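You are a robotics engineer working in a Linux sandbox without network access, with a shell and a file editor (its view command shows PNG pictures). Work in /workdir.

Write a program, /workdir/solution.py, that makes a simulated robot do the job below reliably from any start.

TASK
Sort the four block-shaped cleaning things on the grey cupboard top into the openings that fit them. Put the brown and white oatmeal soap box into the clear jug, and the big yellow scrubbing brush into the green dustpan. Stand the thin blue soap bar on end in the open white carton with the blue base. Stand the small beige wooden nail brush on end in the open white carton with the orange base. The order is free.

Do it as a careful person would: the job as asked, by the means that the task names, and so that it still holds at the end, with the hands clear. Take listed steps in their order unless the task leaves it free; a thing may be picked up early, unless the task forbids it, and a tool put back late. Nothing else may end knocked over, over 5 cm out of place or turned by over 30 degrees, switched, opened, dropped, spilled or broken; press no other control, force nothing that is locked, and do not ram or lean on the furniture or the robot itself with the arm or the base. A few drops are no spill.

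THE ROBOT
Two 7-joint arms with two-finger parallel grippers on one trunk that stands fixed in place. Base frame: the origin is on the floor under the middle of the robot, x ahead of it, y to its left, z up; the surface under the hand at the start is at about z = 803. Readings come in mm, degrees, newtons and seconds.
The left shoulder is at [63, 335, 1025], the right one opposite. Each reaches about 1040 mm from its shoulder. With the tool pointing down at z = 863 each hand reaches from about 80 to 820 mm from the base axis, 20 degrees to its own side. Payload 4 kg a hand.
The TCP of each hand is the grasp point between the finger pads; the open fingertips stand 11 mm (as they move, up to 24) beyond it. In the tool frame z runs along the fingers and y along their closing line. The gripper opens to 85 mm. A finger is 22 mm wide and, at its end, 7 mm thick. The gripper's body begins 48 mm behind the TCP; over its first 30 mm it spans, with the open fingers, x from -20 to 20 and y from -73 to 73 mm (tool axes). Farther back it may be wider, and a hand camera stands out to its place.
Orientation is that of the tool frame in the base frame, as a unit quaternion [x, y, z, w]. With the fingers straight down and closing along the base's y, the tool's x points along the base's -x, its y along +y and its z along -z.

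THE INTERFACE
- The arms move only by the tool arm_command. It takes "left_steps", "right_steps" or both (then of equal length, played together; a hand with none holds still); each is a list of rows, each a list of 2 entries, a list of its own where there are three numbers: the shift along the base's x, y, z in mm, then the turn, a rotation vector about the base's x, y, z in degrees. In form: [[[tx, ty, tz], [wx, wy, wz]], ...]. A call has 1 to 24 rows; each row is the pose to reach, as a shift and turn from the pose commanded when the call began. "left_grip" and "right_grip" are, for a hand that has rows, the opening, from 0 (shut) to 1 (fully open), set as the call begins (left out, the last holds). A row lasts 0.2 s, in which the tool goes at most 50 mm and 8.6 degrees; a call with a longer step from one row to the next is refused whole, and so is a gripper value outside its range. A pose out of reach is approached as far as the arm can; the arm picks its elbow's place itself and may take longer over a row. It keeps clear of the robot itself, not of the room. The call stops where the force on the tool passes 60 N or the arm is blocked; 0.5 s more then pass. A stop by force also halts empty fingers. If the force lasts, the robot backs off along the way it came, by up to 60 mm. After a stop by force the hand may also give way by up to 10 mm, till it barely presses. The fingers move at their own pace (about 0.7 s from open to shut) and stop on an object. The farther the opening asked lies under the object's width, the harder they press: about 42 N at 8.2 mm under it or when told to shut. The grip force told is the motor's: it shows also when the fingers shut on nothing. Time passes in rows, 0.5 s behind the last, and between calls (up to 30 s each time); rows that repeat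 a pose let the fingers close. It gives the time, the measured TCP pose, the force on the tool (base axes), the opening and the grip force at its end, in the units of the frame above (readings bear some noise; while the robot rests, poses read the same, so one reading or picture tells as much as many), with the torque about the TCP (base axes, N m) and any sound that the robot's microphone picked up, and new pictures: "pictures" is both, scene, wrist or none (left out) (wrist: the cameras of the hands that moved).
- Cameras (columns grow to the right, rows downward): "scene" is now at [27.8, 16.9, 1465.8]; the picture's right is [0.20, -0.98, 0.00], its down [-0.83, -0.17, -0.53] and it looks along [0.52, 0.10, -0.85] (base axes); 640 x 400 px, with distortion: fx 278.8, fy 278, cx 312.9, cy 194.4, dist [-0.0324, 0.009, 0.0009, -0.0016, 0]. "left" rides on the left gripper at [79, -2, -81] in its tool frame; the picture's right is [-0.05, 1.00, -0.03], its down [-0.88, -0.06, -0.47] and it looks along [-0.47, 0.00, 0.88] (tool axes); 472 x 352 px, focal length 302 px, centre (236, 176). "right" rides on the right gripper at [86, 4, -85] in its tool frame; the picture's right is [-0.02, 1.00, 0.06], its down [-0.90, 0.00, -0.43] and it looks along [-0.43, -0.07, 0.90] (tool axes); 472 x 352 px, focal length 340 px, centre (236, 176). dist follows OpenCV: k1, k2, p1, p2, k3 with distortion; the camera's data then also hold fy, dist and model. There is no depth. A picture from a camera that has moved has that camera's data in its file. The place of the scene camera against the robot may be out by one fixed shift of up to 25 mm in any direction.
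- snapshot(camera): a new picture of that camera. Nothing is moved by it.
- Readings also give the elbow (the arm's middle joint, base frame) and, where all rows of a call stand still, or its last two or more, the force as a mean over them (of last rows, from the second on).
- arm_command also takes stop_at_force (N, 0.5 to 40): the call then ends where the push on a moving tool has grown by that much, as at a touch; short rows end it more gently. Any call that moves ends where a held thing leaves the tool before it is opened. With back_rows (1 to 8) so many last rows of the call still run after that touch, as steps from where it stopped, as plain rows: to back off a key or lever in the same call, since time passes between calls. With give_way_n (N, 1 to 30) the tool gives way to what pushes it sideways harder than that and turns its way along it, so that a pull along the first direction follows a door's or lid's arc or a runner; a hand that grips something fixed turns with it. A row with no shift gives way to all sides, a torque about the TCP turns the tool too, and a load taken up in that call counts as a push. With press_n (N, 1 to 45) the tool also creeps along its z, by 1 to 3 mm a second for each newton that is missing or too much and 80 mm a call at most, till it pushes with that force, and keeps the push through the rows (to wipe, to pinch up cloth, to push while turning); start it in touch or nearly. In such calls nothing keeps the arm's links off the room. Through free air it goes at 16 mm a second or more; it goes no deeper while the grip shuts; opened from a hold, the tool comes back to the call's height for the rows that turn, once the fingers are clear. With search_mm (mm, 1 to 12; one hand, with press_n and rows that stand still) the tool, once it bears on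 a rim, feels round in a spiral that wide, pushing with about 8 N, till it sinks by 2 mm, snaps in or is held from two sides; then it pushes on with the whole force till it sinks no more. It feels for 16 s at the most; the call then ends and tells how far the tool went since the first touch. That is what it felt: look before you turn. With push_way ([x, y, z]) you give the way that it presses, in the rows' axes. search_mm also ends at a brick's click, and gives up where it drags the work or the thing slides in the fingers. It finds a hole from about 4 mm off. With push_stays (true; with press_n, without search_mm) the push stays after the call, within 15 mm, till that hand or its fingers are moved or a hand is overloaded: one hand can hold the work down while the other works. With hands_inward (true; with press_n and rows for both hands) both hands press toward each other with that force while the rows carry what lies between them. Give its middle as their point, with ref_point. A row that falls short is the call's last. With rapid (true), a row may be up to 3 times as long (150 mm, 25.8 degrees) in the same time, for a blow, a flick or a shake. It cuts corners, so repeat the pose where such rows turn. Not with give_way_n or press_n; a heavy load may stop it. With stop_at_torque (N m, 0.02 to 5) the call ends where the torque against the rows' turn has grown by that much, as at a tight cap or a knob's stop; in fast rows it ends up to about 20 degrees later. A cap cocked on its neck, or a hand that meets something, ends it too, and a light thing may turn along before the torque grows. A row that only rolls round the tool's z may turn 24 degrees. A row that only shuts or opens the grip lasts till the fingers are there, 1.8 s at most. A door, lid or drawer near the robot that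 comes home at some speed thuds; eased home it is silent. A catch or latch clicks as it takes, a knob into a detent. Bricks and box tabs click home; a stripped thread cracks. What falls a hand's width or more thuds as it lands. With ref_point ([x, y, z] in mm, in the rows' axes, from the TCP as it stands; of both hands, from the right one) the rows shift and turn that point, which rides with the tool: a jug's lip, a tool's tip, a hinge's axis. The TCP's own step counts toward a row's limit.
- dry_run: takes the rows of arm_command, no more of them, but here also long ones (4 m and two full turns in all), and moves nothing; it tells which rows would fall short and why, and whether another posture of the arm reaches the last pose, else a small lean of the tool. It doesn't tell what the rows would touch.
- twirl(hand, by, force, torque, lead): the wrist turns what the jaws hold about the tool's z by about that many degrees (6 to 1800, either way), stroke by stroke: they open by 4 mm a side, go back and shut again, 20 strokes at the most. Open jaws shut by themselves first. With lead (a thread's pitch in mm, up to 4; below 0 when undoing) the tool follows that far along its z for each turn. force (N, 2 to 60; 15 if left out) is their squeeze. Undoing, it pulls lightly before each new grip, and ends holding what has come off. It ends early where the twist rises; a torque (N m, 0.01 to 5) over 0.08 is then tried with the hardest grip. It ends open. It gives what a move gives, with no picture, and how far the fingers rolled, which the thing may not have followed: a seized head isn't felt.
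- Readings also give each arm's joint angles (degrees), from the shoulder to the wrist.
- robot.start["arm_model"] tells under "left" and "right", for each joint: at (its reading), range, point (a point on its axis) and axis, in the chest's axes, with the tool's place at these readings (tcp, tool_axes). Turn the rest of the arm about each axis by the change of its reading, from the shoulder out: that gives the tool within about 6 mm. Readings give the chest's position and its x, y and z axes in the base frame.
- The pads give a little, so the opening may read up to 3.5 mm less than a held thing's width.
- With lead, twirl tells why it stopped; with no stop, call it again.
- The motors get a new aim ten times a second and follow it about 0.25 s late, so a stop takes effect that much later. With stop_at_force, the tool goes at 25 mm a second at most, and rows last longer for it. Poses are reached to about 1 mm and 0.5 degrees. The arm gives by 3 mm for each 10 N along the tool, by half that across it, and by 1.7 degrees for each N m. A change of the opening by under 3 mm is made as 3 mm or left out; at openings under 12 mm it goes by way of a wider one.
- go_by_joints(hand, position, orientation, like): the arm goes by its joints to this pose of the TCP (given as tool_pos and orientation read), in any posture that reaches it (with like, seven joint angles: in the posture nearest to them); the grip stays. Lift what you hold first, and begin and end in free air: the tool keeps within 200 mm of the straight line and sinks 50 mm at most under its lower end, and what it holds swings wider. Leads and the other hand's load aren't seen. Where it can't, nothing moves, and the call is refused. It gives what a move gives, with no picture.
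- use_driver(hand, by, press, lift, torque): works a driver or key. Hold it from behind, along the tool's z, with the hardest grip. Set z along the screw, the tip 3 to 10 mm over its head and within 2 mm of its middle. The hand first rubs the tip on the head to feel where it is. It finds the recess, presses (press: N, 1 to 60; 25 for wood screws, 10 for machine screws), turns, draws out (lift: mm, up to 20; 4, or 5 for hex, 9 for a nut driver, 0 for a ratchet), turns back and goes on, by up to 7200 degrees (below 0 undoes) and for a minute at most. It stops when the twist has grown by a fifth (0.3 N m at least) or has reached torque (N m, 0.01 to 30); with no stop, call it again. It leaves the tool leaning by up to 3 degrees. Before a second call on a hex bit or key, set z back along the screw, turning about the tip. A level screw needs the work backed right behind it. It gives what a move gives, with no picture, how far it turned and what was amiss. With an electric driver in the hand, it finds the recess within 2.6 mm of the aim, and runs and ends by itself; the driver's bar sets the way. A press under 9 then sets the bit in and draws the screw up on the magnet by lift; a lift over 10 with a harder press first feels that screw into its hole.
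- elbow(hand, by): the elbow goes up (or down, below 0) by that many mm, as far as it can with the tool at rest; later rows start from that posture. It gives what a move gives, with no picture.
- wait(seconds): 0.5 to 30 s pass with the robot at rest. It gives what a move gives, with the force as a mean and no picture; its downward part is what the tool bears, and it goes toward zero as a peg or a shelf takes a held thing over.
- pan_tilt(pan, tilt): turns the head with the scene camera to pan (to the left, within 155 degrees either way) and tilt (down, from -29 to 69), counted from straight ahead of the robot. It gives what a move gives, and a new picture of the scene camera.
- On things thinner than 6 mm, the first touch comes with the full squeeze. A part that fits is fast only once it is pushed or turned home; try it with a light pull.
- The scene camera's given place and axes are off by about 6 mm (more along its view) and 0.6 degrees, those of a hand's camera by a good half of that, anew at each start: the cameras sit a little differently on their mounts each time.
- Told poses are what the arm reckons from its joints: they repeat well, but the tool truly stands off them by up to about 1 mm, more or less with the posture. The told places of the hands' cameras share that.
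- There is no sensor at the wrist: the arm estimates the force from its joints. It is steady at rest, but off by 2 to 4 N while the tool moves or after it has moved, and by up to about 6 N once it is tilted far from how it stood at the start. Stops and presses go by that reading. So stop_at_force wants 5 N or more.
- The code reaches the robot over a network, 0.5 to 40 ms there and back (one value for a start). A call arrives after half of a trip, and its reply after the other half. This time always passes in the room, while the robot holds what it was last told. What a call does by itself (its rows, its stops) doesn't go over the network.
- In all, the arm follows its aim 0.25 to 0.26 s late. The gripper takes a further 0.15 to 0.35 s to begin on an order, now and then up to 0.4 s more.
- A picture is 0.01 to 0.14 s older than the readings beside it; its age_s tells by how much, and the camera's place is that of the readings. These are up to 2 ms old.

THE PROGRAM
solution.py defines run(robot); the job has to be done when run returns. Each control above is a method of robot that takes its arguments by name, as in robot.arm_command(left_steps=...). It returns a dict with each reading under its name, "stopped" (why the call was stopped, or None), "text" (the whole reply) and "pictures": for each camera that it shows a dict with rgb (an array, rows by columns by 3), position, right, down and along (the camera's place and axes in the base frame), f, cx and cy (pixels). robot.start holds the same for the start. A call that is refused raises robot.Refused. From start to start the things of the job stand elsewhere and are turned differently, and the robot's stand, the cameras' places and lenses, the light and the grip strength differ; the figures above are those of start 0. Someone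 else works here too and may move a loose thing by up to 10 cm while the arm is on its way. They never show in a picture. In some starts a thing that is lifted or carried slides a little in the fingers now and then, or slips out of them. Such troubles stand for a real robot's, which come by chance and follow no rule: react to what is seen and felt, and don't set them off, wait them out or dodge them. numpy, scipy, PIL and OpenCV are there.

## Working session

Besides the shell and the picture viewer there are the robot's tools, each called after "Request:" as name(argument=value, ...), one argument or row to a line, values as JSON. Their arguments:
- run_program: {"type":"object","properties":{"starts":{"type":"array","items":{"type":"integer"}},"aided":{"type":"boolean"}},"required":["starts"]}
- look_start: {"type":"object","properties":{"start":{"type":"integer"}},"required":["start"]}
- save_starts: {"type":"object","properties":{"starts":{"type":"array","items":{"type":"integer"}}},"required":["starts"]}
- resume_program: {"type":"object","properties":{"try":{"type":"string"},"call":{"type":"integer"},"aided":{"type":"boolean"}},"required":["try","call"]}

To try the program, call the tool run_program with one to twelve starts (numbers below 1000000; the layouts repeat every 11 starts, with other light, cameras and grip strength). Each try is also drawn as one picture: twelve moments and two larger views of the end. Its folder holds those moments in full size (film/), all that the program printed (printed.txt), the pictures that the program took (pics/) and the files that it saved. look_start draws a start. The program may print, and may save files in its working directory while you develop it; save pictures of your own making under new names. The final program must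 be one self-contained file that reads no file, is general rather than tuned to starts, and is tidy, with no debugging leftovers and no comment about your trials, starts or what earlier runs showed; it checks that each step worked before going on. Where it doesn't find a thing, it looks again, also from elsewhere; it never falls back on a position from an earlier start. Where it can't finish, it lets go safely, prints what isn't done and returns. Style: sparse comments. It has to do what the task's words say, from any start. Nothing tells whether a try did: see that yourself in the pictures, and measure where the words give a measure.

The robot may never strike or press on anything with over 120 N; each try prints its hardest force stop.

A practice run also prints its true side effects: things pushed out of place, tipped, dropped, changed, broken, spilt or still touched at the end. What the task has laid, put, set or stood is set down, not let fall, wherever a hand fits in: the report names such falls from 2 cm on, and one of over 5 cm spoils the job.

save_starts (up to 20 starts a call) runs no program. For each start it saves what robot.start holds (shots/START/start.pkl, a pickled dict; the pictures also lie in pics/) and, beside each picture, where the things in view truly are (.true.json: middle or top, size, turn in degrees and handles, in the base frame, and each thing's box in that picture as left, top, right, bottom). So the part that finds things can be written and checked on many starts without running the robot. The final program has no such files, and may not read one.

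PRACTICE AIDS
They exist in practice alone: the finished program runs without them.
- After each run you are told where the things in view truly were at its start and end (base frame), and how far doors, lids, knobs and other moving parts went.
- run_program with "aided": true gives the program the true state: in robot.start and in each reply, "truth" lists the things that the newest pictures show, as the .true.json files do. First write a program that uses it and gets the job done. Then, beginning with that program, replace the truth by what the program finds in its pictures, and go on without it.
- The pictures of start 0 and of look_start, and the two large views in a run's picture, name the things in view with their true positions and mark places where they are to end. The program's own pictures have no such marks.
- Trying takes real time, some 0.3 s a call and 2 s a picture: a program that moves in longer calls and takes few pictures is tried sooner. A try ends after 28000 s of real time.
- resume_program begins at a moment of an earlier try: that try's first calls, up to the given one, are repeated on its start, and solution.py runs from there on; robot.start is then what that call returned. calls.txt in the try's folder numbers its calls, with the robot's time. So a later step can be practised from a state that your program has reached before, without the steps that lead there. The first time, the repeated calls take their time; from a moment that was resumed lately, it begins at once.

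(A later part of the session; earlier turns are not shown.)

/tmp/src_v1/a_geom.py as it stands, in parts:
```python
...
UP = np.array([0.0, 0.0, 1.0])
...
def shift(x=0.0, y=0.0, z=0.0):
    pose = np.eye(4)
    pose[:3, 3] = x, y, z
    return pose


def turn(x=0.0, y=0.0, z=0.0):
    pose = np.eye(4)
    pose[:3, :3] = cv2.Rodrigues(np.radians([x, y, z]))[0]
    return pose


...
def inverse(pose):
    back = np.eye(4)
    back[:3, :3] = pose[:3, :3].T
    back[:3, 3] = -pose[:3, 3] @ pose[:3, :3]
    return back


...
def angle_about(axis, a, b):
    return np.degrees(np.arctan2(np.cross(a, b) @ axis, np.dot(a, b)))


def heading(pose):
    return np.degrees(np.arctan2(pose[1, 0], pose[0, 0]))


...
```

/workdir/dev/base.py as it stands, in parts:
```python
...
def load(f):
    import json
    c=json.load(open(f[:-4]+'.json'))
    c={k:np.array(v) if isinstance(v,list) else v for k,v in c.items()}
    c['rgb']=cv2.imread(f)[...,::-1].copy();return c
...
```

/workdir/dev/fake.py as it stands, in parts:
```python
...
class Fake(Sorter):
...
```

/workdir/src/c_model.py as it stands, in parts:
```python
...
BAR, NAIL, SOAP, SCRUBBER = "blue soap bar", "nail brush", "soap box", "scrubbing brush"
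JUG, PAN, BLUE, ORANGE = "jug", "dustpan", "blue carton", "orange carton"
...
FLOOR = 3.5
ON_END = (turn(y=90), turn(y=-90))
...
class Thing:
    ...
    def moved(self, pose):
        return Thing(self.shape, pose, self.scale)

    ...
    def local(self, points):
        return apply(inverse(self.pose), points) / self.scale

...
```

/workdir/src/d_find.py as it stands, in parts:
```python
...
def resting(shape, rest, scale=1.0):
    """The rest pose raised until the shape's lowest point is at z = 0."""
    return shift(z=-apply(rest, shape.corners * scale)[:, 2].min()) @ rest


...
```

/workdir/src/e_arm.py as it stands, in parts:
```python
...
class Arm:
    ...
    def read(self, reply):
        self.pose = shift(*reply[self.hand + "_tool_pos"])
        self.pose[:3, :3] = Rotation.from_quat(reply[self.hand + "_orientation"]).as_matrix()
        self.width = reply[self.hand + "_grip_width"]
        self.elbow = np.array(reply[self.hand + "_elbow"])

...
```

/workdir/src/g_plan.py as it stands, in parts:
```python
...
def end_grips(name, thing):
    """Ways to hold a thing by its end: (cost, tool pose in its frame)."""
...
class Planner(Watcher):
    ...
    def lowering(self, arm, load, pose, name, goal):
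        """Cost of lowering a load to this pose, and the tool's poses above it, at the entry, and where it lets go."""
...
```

```bash
cd /workdir && ./lg 017_start25 322 348 a; echo; ./lg 017_start25 348 450 | cut -c1-260; echo; ./lg 017_start31 392 416 a
```

```text
 324.9 . arm_c r 1 {'right_grip': 0.72} [ 565. -98. 1039.] w 60.9 F [2. 2. 2.] q [32 22 12 84 -9 58 12] 
 329.4 . arm_c r 20 {} [ 530. -300. 994.] w 60.9 F [-1. 0. -0.] q [ 33 29 46 86 -21 74 -96] 
 330.4 recheck blue soap bar v55 err[-0.1 -1. 1.3] tilt 0/0 blue s 0.82 n104 d0.4 | blue c 0.67 n149 d0.8 | orange 0.68 n63 d0.3
 335.5 . arm_c r 22 {'saf': 8} [ 529. -300. 890.] w 60.9 F [-0. 1. 0.] q [ 31 36 43 96 -28 59 -90] 
 336.5 recheck blue soap bar v57 err[-0. -1.2 1.3] tilt 0/0 blue s 0.83 n136 d0.3 | blue c 0.68 n73 d0.5 | orange 0.69 n63 d0.3
 339.9 . arm_c r 14 {'saf': 8} [ 531. -301. 829.] w 60.9 F [-0. 0. 1.] q [ 28 41 39 100 -33 51 -86] 
 341.2 . arm_c r 1 {'right_grip': 0.39} [ 531. -301. 829.] w 32.8 F [0. 0. 2.] q [ 28 41 39 100 -32 51 -86] 
 342.3 . arm_c r 1 {'right_grip': 0.72} [ 531. -301. 829.] w 60.9 F [0. 0. 1.] q [ 28 41 39 100 -32 51 -86] 
 345.8 . arm_c r 15 {} [ 530. -301. 995.] w 60.9 F [-0. 0. -1.] q [ 32 29 46 86 -21 75 -96] 
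 345.8 TROUBLE in pick blue soap bar the fingers closed to 33 mm, which is not its width
 345.8 survey blue soap bar blue carton

 400.0 take_stock v59-69 dustpa 0.67 [516. 344. 807.] | blue c 0.64 [ 576. -148. 807.] | orange 0.63 [614. -63. 807.] | jug 0.52 [586. 79. 807.] | scrubb 0.70 [476. 340. 852.] | soap b 0.52 
 400.0 pick blue soap bar
 400.0 plan_pick blue soap bar right lean/roll [-24. 0.] at [-9.7 0. 21.2] w 61 cost 0.0
 418.1 recheck blue soap bar v70 err[ 0.7 -1.1 1.3] tilt 0/0 blue s 0.78 n93 d0.4 | blue c 0.63 n172 d0.3 | orange 0.73 n99 d0.6
 424.1 recheck blue soap bar v72 err[ 0.6 -1.1 1.3] tilt 0/0 blue s 0.78 n121 d0.2 | blue c 0.69 n99 d1.0 | orange 0.69 n81 d0.6
 430.3 hand_over right 
 445.6 measure right v74-76 moved 1.9 score 0.61 at [-1.6 -0.7 24.6] err[-0.1 -1.1 0. ] tilt 34/35

 396.2 . arm_c l 24 {} [ 378. -97. 1024.] w 61.2 F [-0. 1. 0.] q [ 54 30 11 72 -16 77 66] 
 398.0 . arm_c l 6 {} [ 396. -239. 990.] w 61.2 F [-0. 1. 1.] q [ 56 49 6 42 -15 85 70] 
 399.0 recheck blue soap bar v61 err[ 0.3 -0.3 -0.3] tilt 0/0 blue s 0.78 n98 d0.8
 404.4 . arm_c l 23 {'saf': 8} [ 384. -257. 887.] w 61.2 F [ 0. 0. -1.] q [ 58 54 6 52 -16 70 72] 
 405.4 recheck blue soap bar v63 err[ 0.5 -0.5 -0.3] tilt 0/0 blue s 0.84 n124 d0.3
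 408.7 . arm_c l 13 {'saf': 8} [ 376. -268. 829.] w 61.2 F [-0. 0. -0.] q [ 59 58 5 55 -16 64 72] 
 410.0 . arm_c l 1 {'left_grip': 0.39} [ 376. -268. 830.] w 33.1 F [-0. 0. 2.] q [ 59 58 5 55 -16 64 72] 
 411.2 . arm_c l 1 {'left_grip': 0.72} [ 376. -268. 829.] w 61.2 F [-0. 0. -0.] q [ 59 58 5 55 -16 64 72] 
 414.7 . arm_c l 15 {} [ 394. -238. 991.] w 61.2 F [ 2. -1. -1.] q [ 56 49 5 42 -15 84 70] 
 414.7 TROUBLE in pick blue soap bar the fingers closed to 33 mm, which is not its width
 414.7 survey blue soap bar blue carton
```

```bash
cd /workdir && W=600 ./lg 017_start25 399 401 | head -1 | sed 's/.*jug/jug/'; W=600 ./lg 017_start31 415 480 | grep take_stock | sed 's/.*jug/jug/'; cat > /tmp/q.py <<'E'
import pickle,sys
for d,a,b in (('017_start25',55,73),('017_start31',61,78)):
    S=pickle.load(open(f'runs/{d}/shots.pkl','rb'))
    for i in range(a,b):
        print(d,i,S[i]['tag'],[(t['centre'],t.get('turn'),t['tilt']) for t in S[i]['truth'] or [] if t['name']=='blue soap bar'])
E
python /tmp/q.py
```

```text
jug 0.52 [586. 79. 807.] | scrubb 0.70 [476. 340. 852.] | soap b 0.52 [589. 80. 856.] tilt90 | blue s 0.64 [ 623. -310. 811.]
jug 0.45 [631. -66. 804.]
017_start25 55 right 330.4 [([530.0, -299.0, 810.0], None, 0)]
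017_start25 56 scene 330.4 [([530.0, -299.0, 810.0], None, 0)]
017_start25 57 right 336.5 [([530.0, -299.0, 810.0], None, 0)]
017_start25 58 scene 336.5 [([530.0, -299.0, 810.0], None, 0)]
017_start25 59 scene 353.3 [([622.0, -309.0, 810.0], None, 0)]
017_start25 60 left 358.4 [([622.0, -309.0, 810.0], None, 0)]
017_start25 61 left 362.0 [([622.0, -309.0, 810.0], None, 0)]
017_start25 62 left 365.3 [([622.0, -309.0, 810.0], None, 0)]
017_start25 63 left 368.5 [([622.0, -309.0, 810.0], None, 0)]
017_start25 64 left 372.6 [([622.0, -309.0, 810.0], None, 0)]
017_start25 65 right 381.8 [([622.0, -309.0, 810.0], None, 0)]
017_start25 66 right 385.4 [([622.0, -309.0, 810.0], None, 0)]
017_start25 67 right 388.7 [([622.0, -309.0, 810.0], None, 0)]
017_start25 68 right 391.8 [([622.0, -309.0, 810.0], None, 0)]
017_start25 69 right 396.0 [([622.0, -309.0, 810.0], None, 0)]
017_start25 70 right 418.1 [([622.0, -309.0, 810.0], None, 0)]
017_start25 71 scene 418.1 [([622.0, -309.0, 810.0], None, 0)]
017_start25 72 right 424.1 [([622.0, -309.0, 810.0], None, 0)]
017_start31 61 left 399.0 [([374.0, -271.0, 809.0], None, 0)]
017_start31 62 scene 399.0 [([374.0, -271.0, 809.0], None, 0)]
017_start31 63 left 405.4 [([374.0, -271.0, 809.0], None, 0)]
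017_start31 64 scene 405.4 [([374.0, -271.0, 809.0], None, 0)]
017_start31 65 scene 424.1 [([411.0, -350.0, 809.0], None, 0)]
017_start31 66 left 429.5 [([411.0, -350.0, 809.0], None, 0)]
017_start31 67 left 433.1 [([411.0, -350.0, 809.0], None, 0)]
017_start31 68 left 436.6 [([411.0, -350.0, 809.0], None, 0)]
017_start31 69 left 439.9 [([411.0, -350.0, 809.0], None, 0)]
017_start31 70 left 444.1 [([411.0, -350.0, 809.0], None, 0)]
017_start31 71 right 453.4 [([411.0, -350.0, 809.0], None, 0)]
017_start31 72 right 457.1 [([411.0, -350.0, 809.0], None, 0)]
017_start31 73 right 460.5 [([411.0, -350.0, 809.0], None, 0)]
017_start31 74 right 463.8 [([411.0, -350.0, 809.0], None, 0)]
017_start31 75 right 468.0 [([411.0, -350.0, 809.0], None, 0)]
017_start31 76 left 501.9 [([411.0, -350.0, 809.0], None, 0)]
017_start31 77 scene 501.9 [([411.0, -350.0, 809.0], None, 0)]
```

```bash
cd /workdir && cat runs/017_start28/printed.txt; ./lg 017_start28 985 1130 a | grep -v 'arm_c l' | sed -E 's/ q \[[^]]*\]//' | cut -c1-170
```

```text
soap box: the soap box does not show where it was
soap box: the left hand has lost what it held
soap box: the left hand has lost what it held
nail brush: the right hand has lost what it held
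nail brush: the right hand has lost what it held
nail brush: the right hand has lost what it held
blue soap bar: it did not go into the blue carton
blue soap bar: it did not go into the blue carton
The scrubbing brush is in the dustpan.
The soap box is in the jug.
The nail brush is in the orange carton.
The blue soap bar is in the blue carton.
 985.5 . arm_c r 10 {} [486. 135. 941.] w 8.8 F [ 1. -1. 1.] 
 991.0 measure right v164-166 moved 5.4 score 0.65 at [ 3.8 0.2 41. ] err[ 0.3 -0.1 -0.4] tilt 45/45
 991.0 stow right blue soap bar 
1001.4 . arm_c r 24 {} [ 608. -73. 1077.] w 8.8 F [ 1. -0. 1.] 
1004.1 . arm_c r 11 {} [ 657. -154. 1016.] w 8.8 F [4. 0. 3.] 
1005.1 inspect right
1011.0 . arm_c r 24 {} [ 519. 75. 1083.] w 8.8 F [ 1. -3. 1.] 
1013.8 . arm_c r 11 {} [485. 132. 944.] w 8.8 F [ 2. -3. 3.] 
1019.3 measure right v169-171 moved 6.7 score 0.64 at [ 4. 0.2 47.2] err[ 0.8 -0.4 -0.5] tilt 45/45
1019.3 stow right blue soap bar 
1029.6 . arm_c r 24 {} [ 626. -101. 1082.] w 8.8 F [ 2. -2. 1.] 
1031.7 . arm_c r 8 {} [ 657. -153. 1021.] w 8.8 F [ 2. -1. 2.] 
1032.7 recheck blue carton v172 err[-0.9 1. 1.4] tilt 0/0 blue c 0.56 n288 d1.9 | jug 0.55 n139 d0.5
1032.7 has_moved v172-173 blue carton False
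1032.7 lower right blue soap bar blue carton 
1034.0 . arm_c r 3 {'saf': 8} [ 659. -156. 1017.] w 8.8 F [ 2. -1. 3.] 
1036.5 . arm_c r 10 {'saf': 6} [ 658. -157. 974.] w 8.8 F [3. 0. 2.] 
1037.6 recheck blue carton v174 err[-1. 1. 1.4] tilt 0/0 blue c 0.55 n273 d0.9 | jug 0.55 n139 d0.5
1040.6 . arm_c r 12 {'saf': 6} [ 658. -157. 922.] w 8.8 F [3. 0. 3.] 
1042.0 . arm_c r 1 {'right_grip': 0.15} [ 658. -157. 922.] w 12.8 F [3. 1. 4.] 
1043.0 . arm_c r 2 {} [ 658. -157. 922.] w 12.8 F [3. 1. 4.] 
1044.1 . arm_c r 1 {'right_grip': 0.0} [ 658. -157. 922.] w 0.0 F [3. 1. 4.] 
1044.1 let_go right blue carton True
1046.2 . arm_c r 8 {} [ 659. -156. 974.] w 0.0 F [ 4. -1. 2.] 
1047.8 . arm_c r 5 {} [ 658. -157. 1022.] w 0.0 F [ 4. -2. 3.] 
1051.0 . arm_c r 13 {} [ 631. -193. 1033.] w 0.0 F [4. 0. 1.] 
1052.5 . arm_c r 1 {'right_grip': 1.0} [ 631. -193. 1033.] w 84.8 F [4. 0. 1.] 
1053.5 recheck blue carton v176 err[0.5 0.9 1.4] tilt 0/0 blue c 0.61 n278 d1.9 | jug 0.57 n253 d1.1
1053.5 check_stowed right blue soap bar FINAL [-3.6 -1.7 30.6] tilt 90
1053.5 survey dustpan scrubbing brush blue carton orange carton blue soap bar nail brush soap box jug
1058.0 . arm_c r 19 {} [ 299. -561. 1180.] w 84.8 F [3. 1. 2.] 
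1087.1 . arm_c r 21 {} [ 434. 2. 1114.] w 84.8 F [ 3. -1. 2.] 
1090.8 . arm_c r 10 {} [ 504. 4. 1047.] w 84.8 F [ 2. -1. 3.] 
1094.4 . arm_c r 10 {} [ 489. 50. 1042.] w 84.8 F [ 4. -1. 3.] 
1097.6 . arm_c r 8 {} [ 465. -54. 1091.] w 84.8 F [3. 2. 1.] 
1101.8 . arm_c r 13 {} [ 563. -94. 1070.] w 84.8 F [ 4. -1. 0.] 
1107.4 . arm_c r 20 {} [ 300. -559. 1180.] w 84.8 F [2. 0. 4.] 
1107.4 take_stock v178-188 dustpa 0.64 [520. 312. 799.] | blue c 0.65 [ 659. -154. 799.] | orange 0.55 [398. -66. 799.] | jug 0.51 [594. -5. 799.] | scrubb 0.68 [480. 314
```

```bash
cd /workdir && grep -n "stow.*blue" runs/017_start30/log.txt | head -2; ./lg 017_start30 400 470 a | grep -v 'arm_c r' | sed -E 's/ q \[[^]]*\]//' | cut -c1-170 | head -40; cat dev/show.py
```

```text
169: 387.6 stow right blue soap bar 
189: 422.9 check_stowed right blue soap bar FINAL [-11.6  -1.4  31.2] tilt 68
 402.1 recheck blue carton v62 err[-0.8 -0.1 0.8] tilt 0/0 blue c 0.65 n256 d1.0 | orange 0.66 n72 d0.6
 402.1 has_moved v62-63 blue carton False
 402.1 lower right blue soap bar blue carton 
 406.7 recheck blue carton v64 err[-0.8 -0.2 0.8] tilt 0/0 blue c 0.57 n264 d0.3 | orange 0.66 n72 d0.7
 412.9 let_go right blue carton True
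 422.9 recheck blue carton v66 err[-0.4 0.3 0.8] tilt 0/0 blue c 0.63 n244 d1.7 | orange 0.59 n183 d0.5
 422.9 check_stowed right blue soap bar FINAL [-11.6 -1.4 31.2] tilt 68
 422.9 survey dustpan scrubbing brush blue carton orange carton blue soap bar nail brush soap box jug
 432.2 . arm_c l 17 {} [ 392. 120. 1112.] w 84.8 F [-1. 1. -0.] 
 436.0 . arm_c l 10 {} [ 517. 141. 1085.] w 84.8 F [-1. 1. 0.] 
 439.4 . arm_c l 9 {} [ 485. 137. 1043.] w 84.8 F [0. 0. 1.] 
 442.6 . arm_c l 8 {} [ 409. 259. 1092.] w 84.8 F [-1. 1. -1.] 
 446.8 . arm_c l 13 {} [ 478. 273. 1068.] w 84.8 F [-1. 0. -0.] 
 451.8 . arm_c l 17 {} [ 299. 560. 1180.] w 84.8 F [-1. -0. -0.] 
exec(open('/workdir/dev/off.py').read())
ims=[];a=sys.argv[3:]
for d,idx in zip(a[::2],a[1::2]):
    V,top=loadlog('/workdir/runs/'+d)
    for i in eval(idx):
        v=V[i];im=draw(v,list(v.things.values())+list(v.held.values()),float(sys.argv[2])*(472/640 if v.camera=='scene' else 1))
        cv2.putText(im,f'{d[9:]} {i} {v.tag}',(4,16),0,.55,(255,0,255),1);ims.append(im)
mont(ims,int(sys.argv[1]),'/workdir/v/m.png')
```

```bash
cd /workdir && ./lg 017_start28 895 985 a | grep -v 'arm_c l' | sed -E 's/ q \[[^]]*\]//' | cut -c1-150; echo; ./lg 017_start30 380 420 a | grep -v 'arm_c l' | sed -E 's/ q \[[^]]*\]//' | cut -c1-150
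```

```text
 895.6 . arm_c r 3 {} [485. 136. 940.] w 8.8 F [ 2. -3. 4.] 
 900.4 measure right v149-151 moved 0.9 score 0.59 at [ 4.3 0.3 36.6] err[ 1. -0.2 0. ] tilt 46/46
 900.4 stow right blue soap bar 
 912.2 . arm_c r 24 {} [ 623. -96. 1121.] w 8.8 F [ 2. -1. 2.] 
 914.9 . arm_c r 11 {} [ 657. -153. 1012.] w 8.8 F [ 3. -0. -0.] 
 916.0 recheck blue carton v152 err[-1.4 0.7 1.4] tilt 0/0 blue c 0.63 n301 d1.2 | jug 0.57 n171 d1.6
 916.0 has_moved v152-153 blue carton False
 916.0 lower right blue soap bar blue carton 
 916.0 inspect right
 922.0 . arm_c r 24 {} [ 519. 77. 1079.] w 8.8 F [ 4. -2. 1.] 
 924.7 . arm_c r 11 {} [484. 135. 940.] w 8.8 F [ 3. -2. 0.] 
 930.2 measure right v154-156 moved 1.1 score 0.64 at [ 3.7 0.1 36.7] err[ 0.2 -0.2 0.2] tilt 45/45
 930.2 stow right blue soap bar 
 940.7 . arm_c r 24 {} [ 628. -106. 1127.] w 8.8 F [1. 2. 2.] 
 943.2 . arm_c r 10 {} [ 656. -154. 1012.] w 8.8 F [ 3. -1. 2.] 
 944.3 recheck blue carton v157 err[-1.5 0.9 1.4] tilt 0/0 blue c 0.61 n302 d0.5 | jug 0.57 n154 d1.2
 944.3 has_moved v157-158 blue carton False
 944.3 lower right blue soap bar blue carton 
 945.5 . arm_c r 3 {'saf': 8} [ 654. -151. 1008.] w 8.8 F [4. 1. 3.] 
 947.6 . arm_c r 10 {'saf': 6} [ 654. -152. 982.] w 8.8 F [4. 0. 2.] STOP stopped in row 8 (right hand): touch
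 948.9 . arm_c r 4 {} [ 653. -151. 1011.] w 8.8 F [ 2. -2. 2.] 
 948.9 inspect right
 954.8 . arm_c r 24 {} [ 513. 87. 1079.] w 8.8 F [ 4. -2. 3.] 
 957.3 . arm_c r 10 {} [486. 134. 940.] w 8.8 F [ 2. -1. 3.] 
 962.8 measure right v159-161 moved 1.3 score 0.64 at [ 4.1 0.4 36.7] err[ 0.1 -0.5 0. ] tilt 45/45
 962.8 stow right blue soap bar 
 973.3 . arm_c r 24 {} [ 622. -96. 1121.] w 8.8 F [ 2. -1. 2.] 
 976.0 . arm_c r 11 {} [ 655. -154. 1011.] w 8.8 F [2. 1. 3.] 
 977.0 inspect right
 983.0 . arm_c r 24 {} [ 513. 89. 1080.] w 8.8 F [ 3. -2. 1.] 

 382.8 . arm_c r 23 {} [ 411. -157. 935.] w 8.9 F [-0. 1. -1.] 
 387.6 measure right v59-61 moved 3.4 score 0.55 at [17.3 -0.4 31.6] err[ 1.2 -0. 0.4] tilt 135/135
 387.6 stow right blue soap bar 
 399.5 . arm_c r 24 {} [ 551. -149. 1024.] w 8.9 F [-0. -0. -1.] 
 401.1 . arm_c r 5 {} [ 637. -148. 1008.] w 8.9 F [-0. -0. -0.] 
 402.1 recheck blue carton v62 err[-0.8 -0.1 0.8] tilt 0/0 blue c 0.65 n256 d1.0 | orange 0.66 n72 d0.6
 402.1 has_moved v62-63 blue carton False
 402.1 lower right blue soap bar blue carton 
 403.2 . arm_c r 2 {'saf': 8} [ 637. -149. 1005.] w 8.9 F [ 0. -1. 0.] 
 405.7 . arm_c r 10 {'saf': 6} [ 637. -148. 959.] w 8.9 F [ 0. -1. 1.] 
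 406.7 recheck blue carton v64 err[-0.8 -0.2 0.8] tilt 0/0 blue c 0.57 n264 d0.3 | orange 0.66 n72 d0.7
 409.2 . arm_c r 9 {'saf': 6} [ 637. -150. 921.] w 8.9 F [ 0. -1. -0.] 
 410.3 . arm_c r 1 {'right_grip': 0.15} [ 637. -150. 921.] w 11.9 F [-0. -1. 0.] 
 411.2 . arm_c r 2 {} [ 638. -150. 921.] w 11.9 F [-0. -1. 0.] 
 412.9 . arm_c r 1 {'right_grip': 0.0} [ 638. -150. 921.] w 0.0 F [ 0. -1. 0.] 
 412.9 let_go right blue carton True
 414.6 . arm_c r 6 {} [ 637. -148. 960.] w 0.0 F [ 0. 0. -1.] 
 416.1 . arm_c r 5 {} [ 636. -149. 1008.] w 0.0 F [ 0. -1. -0.] 
```

```bash
cd /workdir && cat fk; cat dev/fake.py 2>/dev/null | head -60; export OMP_NUM_THREADS=1 OPENBLAS_NUM_THREADS=1; time ./fk 2>&1 | grep -i -E "blue|==|^[0-9]" | cut -c1-250
```

```text
#!/bin/bash
export OMP_NUM_THREADS=1 OPENBLAS_NUM_THREADS=1; cd /workdir
(python dev/fake.py "range(0,6)" > /tmp/f1 2>&1 &  python dev/fake.py "range(6,11)" > /tmp/f2 2>&1; wait); cat /tmp/f1 /tmp/f2 | sed -E 's/ ln-?0 / /g; s/ rl-?0 / /g; s/ c0.0//g; s/ \([0-9]s\)//g; s/ tw0//g; s/M\[[^]]* ([0-9]+)\]/M\1/g'
# kinematic stand-in for the robot: planning only
exec(open('/workdir/dev/off.py').read())
ST=pickle.load(open('/workdir/shots/0/start.pkl','rb'))
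Arm.has_slid=lambda s,v:not s.load_view
class FR:
    start=ST
    class Refused(Exception):pass
class Fake(Sorter):
    def __init__(s,top,poses):
        super().__init__(FR);s.set_cupboard(Thing(CUPBOARD,top));s.calibrated=True;s.unsure=False
        s.things={n:Thing(SHAPES[n],p@shift(0,2.3) if n in CARTONS else p) for n,p in poses.items()};s.log=[];s.rows=0
        for a in s.arms:a.pose=a.parking
    def call(s,*a,**k):return {}
    def look(s,*a,**k):return [1]
    def play(s,arm,path,**o):arm.pose=path[-1];arm.elbow=np.array([0,0,2000.]);s.rows+=len(path)+3.5;return False
    def grip(s,arm,w):arm.width=w;s.rows+=7
    def close_on(s,arm,thing):
        l=squared(thing.moved(inverse(arm.pose)@thing.pose));arm.width=span(l);return l
    def hand_over(s,g,p,*a):s.log.append(f'M{np.round(s.cupboard.local(p[:3,3])).astype(int)}'.replace('  ',' '));super().hand_over(g,p,*a)
    def route(s,*a):
        r=super().route(*a);n=sum(c for _,c in r)
        if n:s.log.append(f'close{n}')
        return r
    def recheck(s,*a):pass
    def let_go(s,arm,*a):arm.load=None;return True
    def take_stock(s,*a):pass
    def measure(s,*a):return 0
    def check_stowed(s,arm,name):
        v=s.peek_into(arm,s.things[GOALS[name]].position+UP*120)
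        if not v:s.log.append('NOPEEK')
    def plan_pick(s,name):
        t=time.time();a,g,w=super().plan_pick(name);T=s.things[name].pose@g
        s.log.append(f'{name[:4]}:{a.hand[0]} ln{np.degrees(np.arcsin(T[2,0])):.0f} rl{np.degrees(np.arcsin(T[2,1])):.0f} c{s.reaching(a,name,g,w):.1f} ({time.time()-t:.0f}s)');return a,g,w
    def lower(s,arm,name,goal,pose):
        c,a=s.lowering(arm,arm.load,pose,name,goal);T=pose@inverse(arm.load.pose);b=f'{a[2][2,3]-T[2,3]:.0f} tw{gap(a[0],T)[1]:.0f}'
        s.log.append(f'{"SETDOWN" if not goal else ">"}{arm.hand[0]} ln{np.degrees(np.arcsin(T[2,0])):.0f} c{c:.1f} f{b};');return super().lower(arm,name,goal,pose)
def trial(top,poses,tag):
    f=Fake(top,poses);t=time.time()
    for n in list(GOALS)*2:
        if n in f.done:continue
        try:f.sort(n)
        except Trouble as e:
            f.log.append(f'TROUBLE {n} {e};')
            if f.in_hand(n):break
    print(tag,'OK' if len(f.done)==4 else 'FAIL',f'{time.time()-t:.0f}s cpu {f.rows/5:.0f}s',' '.join(f.log),flush=True);return f
if __name__=='__main__' and len(sys.argv)>1 and sys.argv[0].endswith('fake.py'):
    for k in eval(sys.argv[1]):trial(*pickle.load(open(f'/workdir/dev/layout{k}.pkl','rb')),k)
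0 OK 23s cpu 248s scru:l >l f-4; soap:r rl-9 c0.2 M115 >l ln-10 c0.9 f11; nail:l ln12 c0.2 M115 >r c3.4 f41; blue:l c0.1 M115 >r c4.0 f43 tw13;
1 OK 19s cpu 252s scru:l >l f-4; soap:r ln-12 M115 >l c1.0 f12; nail:l ln12 M115 close1 >r ln-30 c8.8 f41; close1 blue:l M115 >r c4.0 f43 tw13;
2 OK 29s cpu 240s scru:l >l f-4; soap:l M115 >r ln-20 c2.4 f15; nail:r ln-12 c0.1 M85 >l ln10 c3.5 f42; blue:l ln-24 M120 >r c4.0 f43 tw13;
3 OK 19s cpu 237s scru:l >l f-4; soap:r M115 >l ln-10 c0.9 f11; nail:l ln12 M115 >r ln-20 c5.3 f41; blue:r M115 >l ln10 c4.4 f42 tw13;
4 OK 18s cpu 233s scru:l >l f-4; soap:r ln12 rl9 c0.5 M115 >l c1.0 f12; nail:l M115 >r c3.4 f41; blue:r ln-12 M115 >l c4.0 f43 tw13;
5 OK 17s cpu 238s scru:l >l f-4; soap:l M115 >r ln-10 c0.9 f11; nail:l M115 >r ln-20 c6.2 f41; blue:r ln-12 c0.1 M115 >l ln10 c3.9 f42 tw12;
6 OK 20s cpu 233s scru:l >l f-4; soap:l M115 >r ln-10 c0.9 f11; nail:r M115 >l c3.4 f41; blue:l c0.6 M115 >r ln-10 c9.9 f53;
7 OK 16s cpu 258s scru:l >l f-4; soap:l M115 >r ln-10 c0.9 f11; nail:l M115 >r ln-20 c5.0 f41; blue:l M115 >r c4.0 f43 tw13;
8 OK 27s cpu 236s scru:l >l f-4; soap:r M115 >l c1.0 f12; nail:r ln-11 rl18 c4.2 M115 >l c3.4 f41; blue:l M115 >r ln-30 c11.8 f56;
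9 OK 18s cpu 254s scru:l >l f-4; soap:l M85 close1 >r ln-20 c4.5 f15; nail:l ln12 M85 >r ln-20 c6.0 f43; blue:l ln12 M85 >r ln-20 c10.6 f54;
10 OK 20s cpu 250s scru:l >l f-4; soap:l M85 >r ln-20 c2.4 f15; nail:r ln-12 M120 >l c3.4 f41; blue:l ln24 c1.4 M120 >r c4.0 f43 tw13;
real	2m5.061s
user	3m31.942s
sys	0m13.315s
```

```bash
cd /workdir && export OMP_NUM_THREADS=1 OPENBLAS_NUM_THREADS=1; cat > t30.py <<'E'
import sys; sys.argv=['x']
exec(open('/workdir/dev/fake.py').read())
for k in (6,8,9,0):
    f=Fake(*pickle.load(open(f'/workdir/dev/layout{k}.pkl','rb')))
    C=f.things[BLUE];print('layout',k,np.round(C.position),round(heading(C.pose)),np.round(f.cupboard.local(C.position)))
    for arm in f.arms:
        for (gc,grip),lean in zip(end_grips(BAR,f.things[BAR]),(0,-10,10,-20,20,-30,30,-40,40)):
            load=f.things[BAR].moved(inverse(grip));holding=inverse(load.pose)
            rest=min(ON_END,key=lambda way:(way@holding)[2,2]);rest=shift(z=FLOOR)@resting(load.shape,rest,1)
            out=[]
            for yaw in np.arange(0,360,7.5):
                pose=C.pose@turn(z=yaw)@rest;c,st=f.lowering(arm,load,pose,BAR,BLUE)
                if np.isfinite(c):
                    skew=(angle_about(UP,C.pose[:3,1],pose[:3,1])+90)%180-90
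                    out.append((c+gc,f'{skew:.0f}:c{c+gc:.1f}f{st[2][2,3]-(pose@holding)[2,3]:.0f}'))
            if out:print(' ',arm.hand[0],lean,*[o for _,o in sorted(out)[:8]])
E
python t30.py
```

```text
layout 6 [ 660. -155.  798.] 57 [ 100. -303.    0.]
  l -20 8:c14.0f54 -22:c20.8f66 -30:c21.8f66
  l 20 -22:c23.2f66 -30:c23.3f66 -15:c23.9f66
  l -30 8:c14.6f56 22:c17.6f64 15:c18.1f64 30:c19.6f68 38:c20.0f68 45:c20.4f68 52:c21.1f68 -30:c22.5f68
  l 30 -8:c12.6f54 0:c13.4f54 7:c14.6f54 -22:c17.6f64 -15:c18.1f64 -30:c19.7f68 -38:c20.0f68 -45:c20.5f68
  l -40 8:c15.9f57 22:c17.9f62 15:c18.4f62 30:c19.3f65 52:c19.4f63 38:c19.7f65 45:c20.1f65 0:c20.9f57
  l 40 7:c14.1f54 0:c15.0f54 -8:c17.0f54 22:c17.9f62 15:c18.4f62 30:c19.3f65 -22:c19.5f62 37:c19.7f65
  r 0 -8:c14.1f52 0:c15.3f52
  r -10 15:c10.1f53 0:c10.2f53 8:c10.2f53 -8:c10.4f53 -45:c11.8f45 -15:c12.0f53 -53:c12.3f45 -38:c12.5f47
  r -20 8:c11.4f54 0:c12.0f54 -8:c12.0f54 30:c17.4f66 22:c17.8f66 -15:c18.2f66 15:c18.2f66 -22:c18.9f66
  r 20 -30:c20.8f66 -22:c21.2f66 -15:c22.7f66
  r -30 8:c13.6f56 0:c16.1f56 22:c17.6f64 15:c18.1f64 30:c19.7f68 38:c20.5f68 45:c22.4f68 -30:c22.4f68
  r 30 -8:c12.6f54 0:c13.4f54 7:c14.6f54 -22:c17.6f64 -15:c18.1f64 -30:c19.7f68 -38:c20.0f68 -45:c20.5f68
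  r -40 8:c15.7f57 22:c17.9f62 0:c18.3f57 15:c18.4f62 30:c19.6f65 38:c21.2f65
  r 40 0:c13.9f54 7:c13.9f54 -8:c15.4f54 22:c17.9f62 15:c18.4f62 -22:c19.4f62 30:c19.6f65 -30:c19.7f65
layout 8 [ 638. -149.  796.] 55 [ 126. -269.    0.]
  l -20 30:c21.2f66 22:c21.7f66 15:c23.4f66
  l -30 8:c15.1f56 22:c17.6f64 15:c18.1f64 30:c19.6f68 38:c20.0f68 45:c20.4f68 52:c20.8f68
  l -40 8:c16.5f57 22:c17.9f62 15:c18.4f62 30:c19.3f65 52:c19.4f63 38:c19.7f65 45:c20.1f65 -15:c24.2f62
  l 40 8:c22.7f54 -8:c22.8f54 0:c23.6f54 -15:c24.5f62 22:c25.0f62 30:c26.1f65 15:c26.2f62 38:c26.4f65
  r -20 8:c16.6f54 0:c16.7f54 30:c20.8f66 22:c21.5f66 15:c22.9f66
  r -30 8:c13.6f56 0:c13.7f56 -8:c17.6f56 22:c17.6f64 15:c18.1f64 30:c19.6f68 38:c20.5f68 45:c21.8f68
  r -40 8:c15.7f57 0:c17.5f57 22:c17.9f62 15:c18.4f62 30:c19.3f65 38:c20.3f65 -8:c21.2f57 45:c21.9f65
  r 40 -8:c20.3f54 0:c21.3f54 8:c21.9f54 -15:c23.3f62 22:c25.0f62 30:c26.1f65 15:c26.2f62 38:c27.1f65
layout 9 [ 637. -327.  805.] 121 [ 114. -340.    0.]
  r -10 8:c17.3f53 0:c18.6f53 -15:c20.2f53
  r -20 0:c11.4f54 -8:c11.4f54 8:c11.4f54 -15:c18.9f66 15:c19.4f66 22:c23.6f66 30:c25.5f66
  r -30 0:c13.6f56 8:c13.6f56 -8:c13.7f56 15:c18.1f64 22:c18.4f64 -15:c18.8f64 -22:c19.6f64 30:c21.5f68
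  r -40 0:c15.6f57 8:c15.7f57 -8:c15.7f57 22:c17.9f62 15:c18.4f62 -15:c18.9f62 -22:c19.3f62 30:c19.3f65
  r 40 -8:c14.5f54 0:c14.8f54 8:c14.9f54 22:c18.5f62 -15:c19.1f62 15:c19.3f62 -22:c19.3f62 30:c19.7f65
layout 0 [ 438. -210.  803.] -9 [ -26. -266.    0.]
  l -10 -45:c5.4f45 -53:c5.8f45 -38:c6.1f47 -15:c10.0f53 15:c10.0f53 0:c10.2f53 -8:c10.2f53 8:c10.2f53
  l 10 38:c4.1f42 -38:c4.2f42 45:c5.4f45 -45:c5.4f45 52:c5.8f45 -52:c5.8f45 -15:c9.4f52 15:c9.4f52
  l -20 0:c11.4f54 -8:c11.4f54 8:c11.4f54 -30:c17.4f66 -22:c17.8f66 22:c17.8f66 30:c18.1f66 -15:c18.2f66
  l 20 0:c10.8f53 -8:c10.8f53 7:c10.8f53 -30:c17.4f66 30:c17.4f66 -22:c17.8f66 22:c17.8f66 -15:c18.2f66
  l -30 0:c13.6f56 -8:c13.6f56 8:c13.6f56 -22:c17.6f64 22:c17.6f64 -15:c18.1f64 15:c18.1f64 -30:c19.6f68
  l 30 0:c12.4f54 -8:c12.5f54 7:c12.5f54 -22:c17.6f64 22:c17.6f64 -15:c18.1f64 15:c18.1f64 -30:c19.6f68
  l -40 0:c15.6f57 -8:c15.7f57 8:c15.7f57 -22:c17.9f62 22:c18.1f62 -15:c18.4f62 15:c18.4f62 -30:c19.3f65
  l 40 0:c13.9f54 -8:c13.9f54 7:c13.9f54 -22:c17.9f62 22:c18.1f62 -15:c18.4f62 15:c18.4f62 -30:c19.3f65
  r 0 38:c4.0f43 38:c4.0f43 -38:c4.0f43 -38:c4.4f43 -53:c4.4f37 52:c4.4f37 52:c4.4f37 45:c4.5f43
  r -10 45:c5.4f45 45:c5.4f45 -45:c5.4f45 -45:c5.6f45 -53:c5.8f45 52:c5.8f45 52:c5.8f45 -38:c6.1f47
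  r 10 -38:c4.1f42 38:c4.1f42 38:c4.1f42 45:c5.4f45 45:c5.4f45 -45:c5.4f45 -38:c5.7f42 -53:c5.8f45
  r -20 0:c11.4f54 0:c11.4f54 -8:c11.4f54 -8:c11.4f54 7:c11.4f54 8:c11.4f54 30:c17.4f66 30:c17.4f66
  r 20 0:c10.8f53 0:c10.8f53 -8:c10.8f53 -8:c10.8f53 7:c10.8f53 8:c10.8f53 30:c17.4f66 30:c17.4f66
  r -30 0:c13.6f56 0:c13.6f56 -8:c13.6f56 -8:c13.6f56 7:c13.6f56 8:c13.6f56 -22:c17.6f64 22:c17.6f64
  r 30 0:c12.4f54 0:c12.4f54 -8:c12.5f54 7:c12.5f54 8:c12.5f54 -8:c12.5f54 22:c17.6f64 22:c17.6f64
  r -40 0:c15.6f57 0:c15.6f57 7:c15.7f57 8:c15.7f57 -8:c15.7f57 -8:c15.7f57 22:c17.9f62 22:c17.9f62
  r 40 0:c13.9f54 0:c13.9f54 7:c13.9f54 -8:c14.0f54 8:c14.5f55 -8:c14.5f55 22:c17.9f62 22:c17.9f62
```

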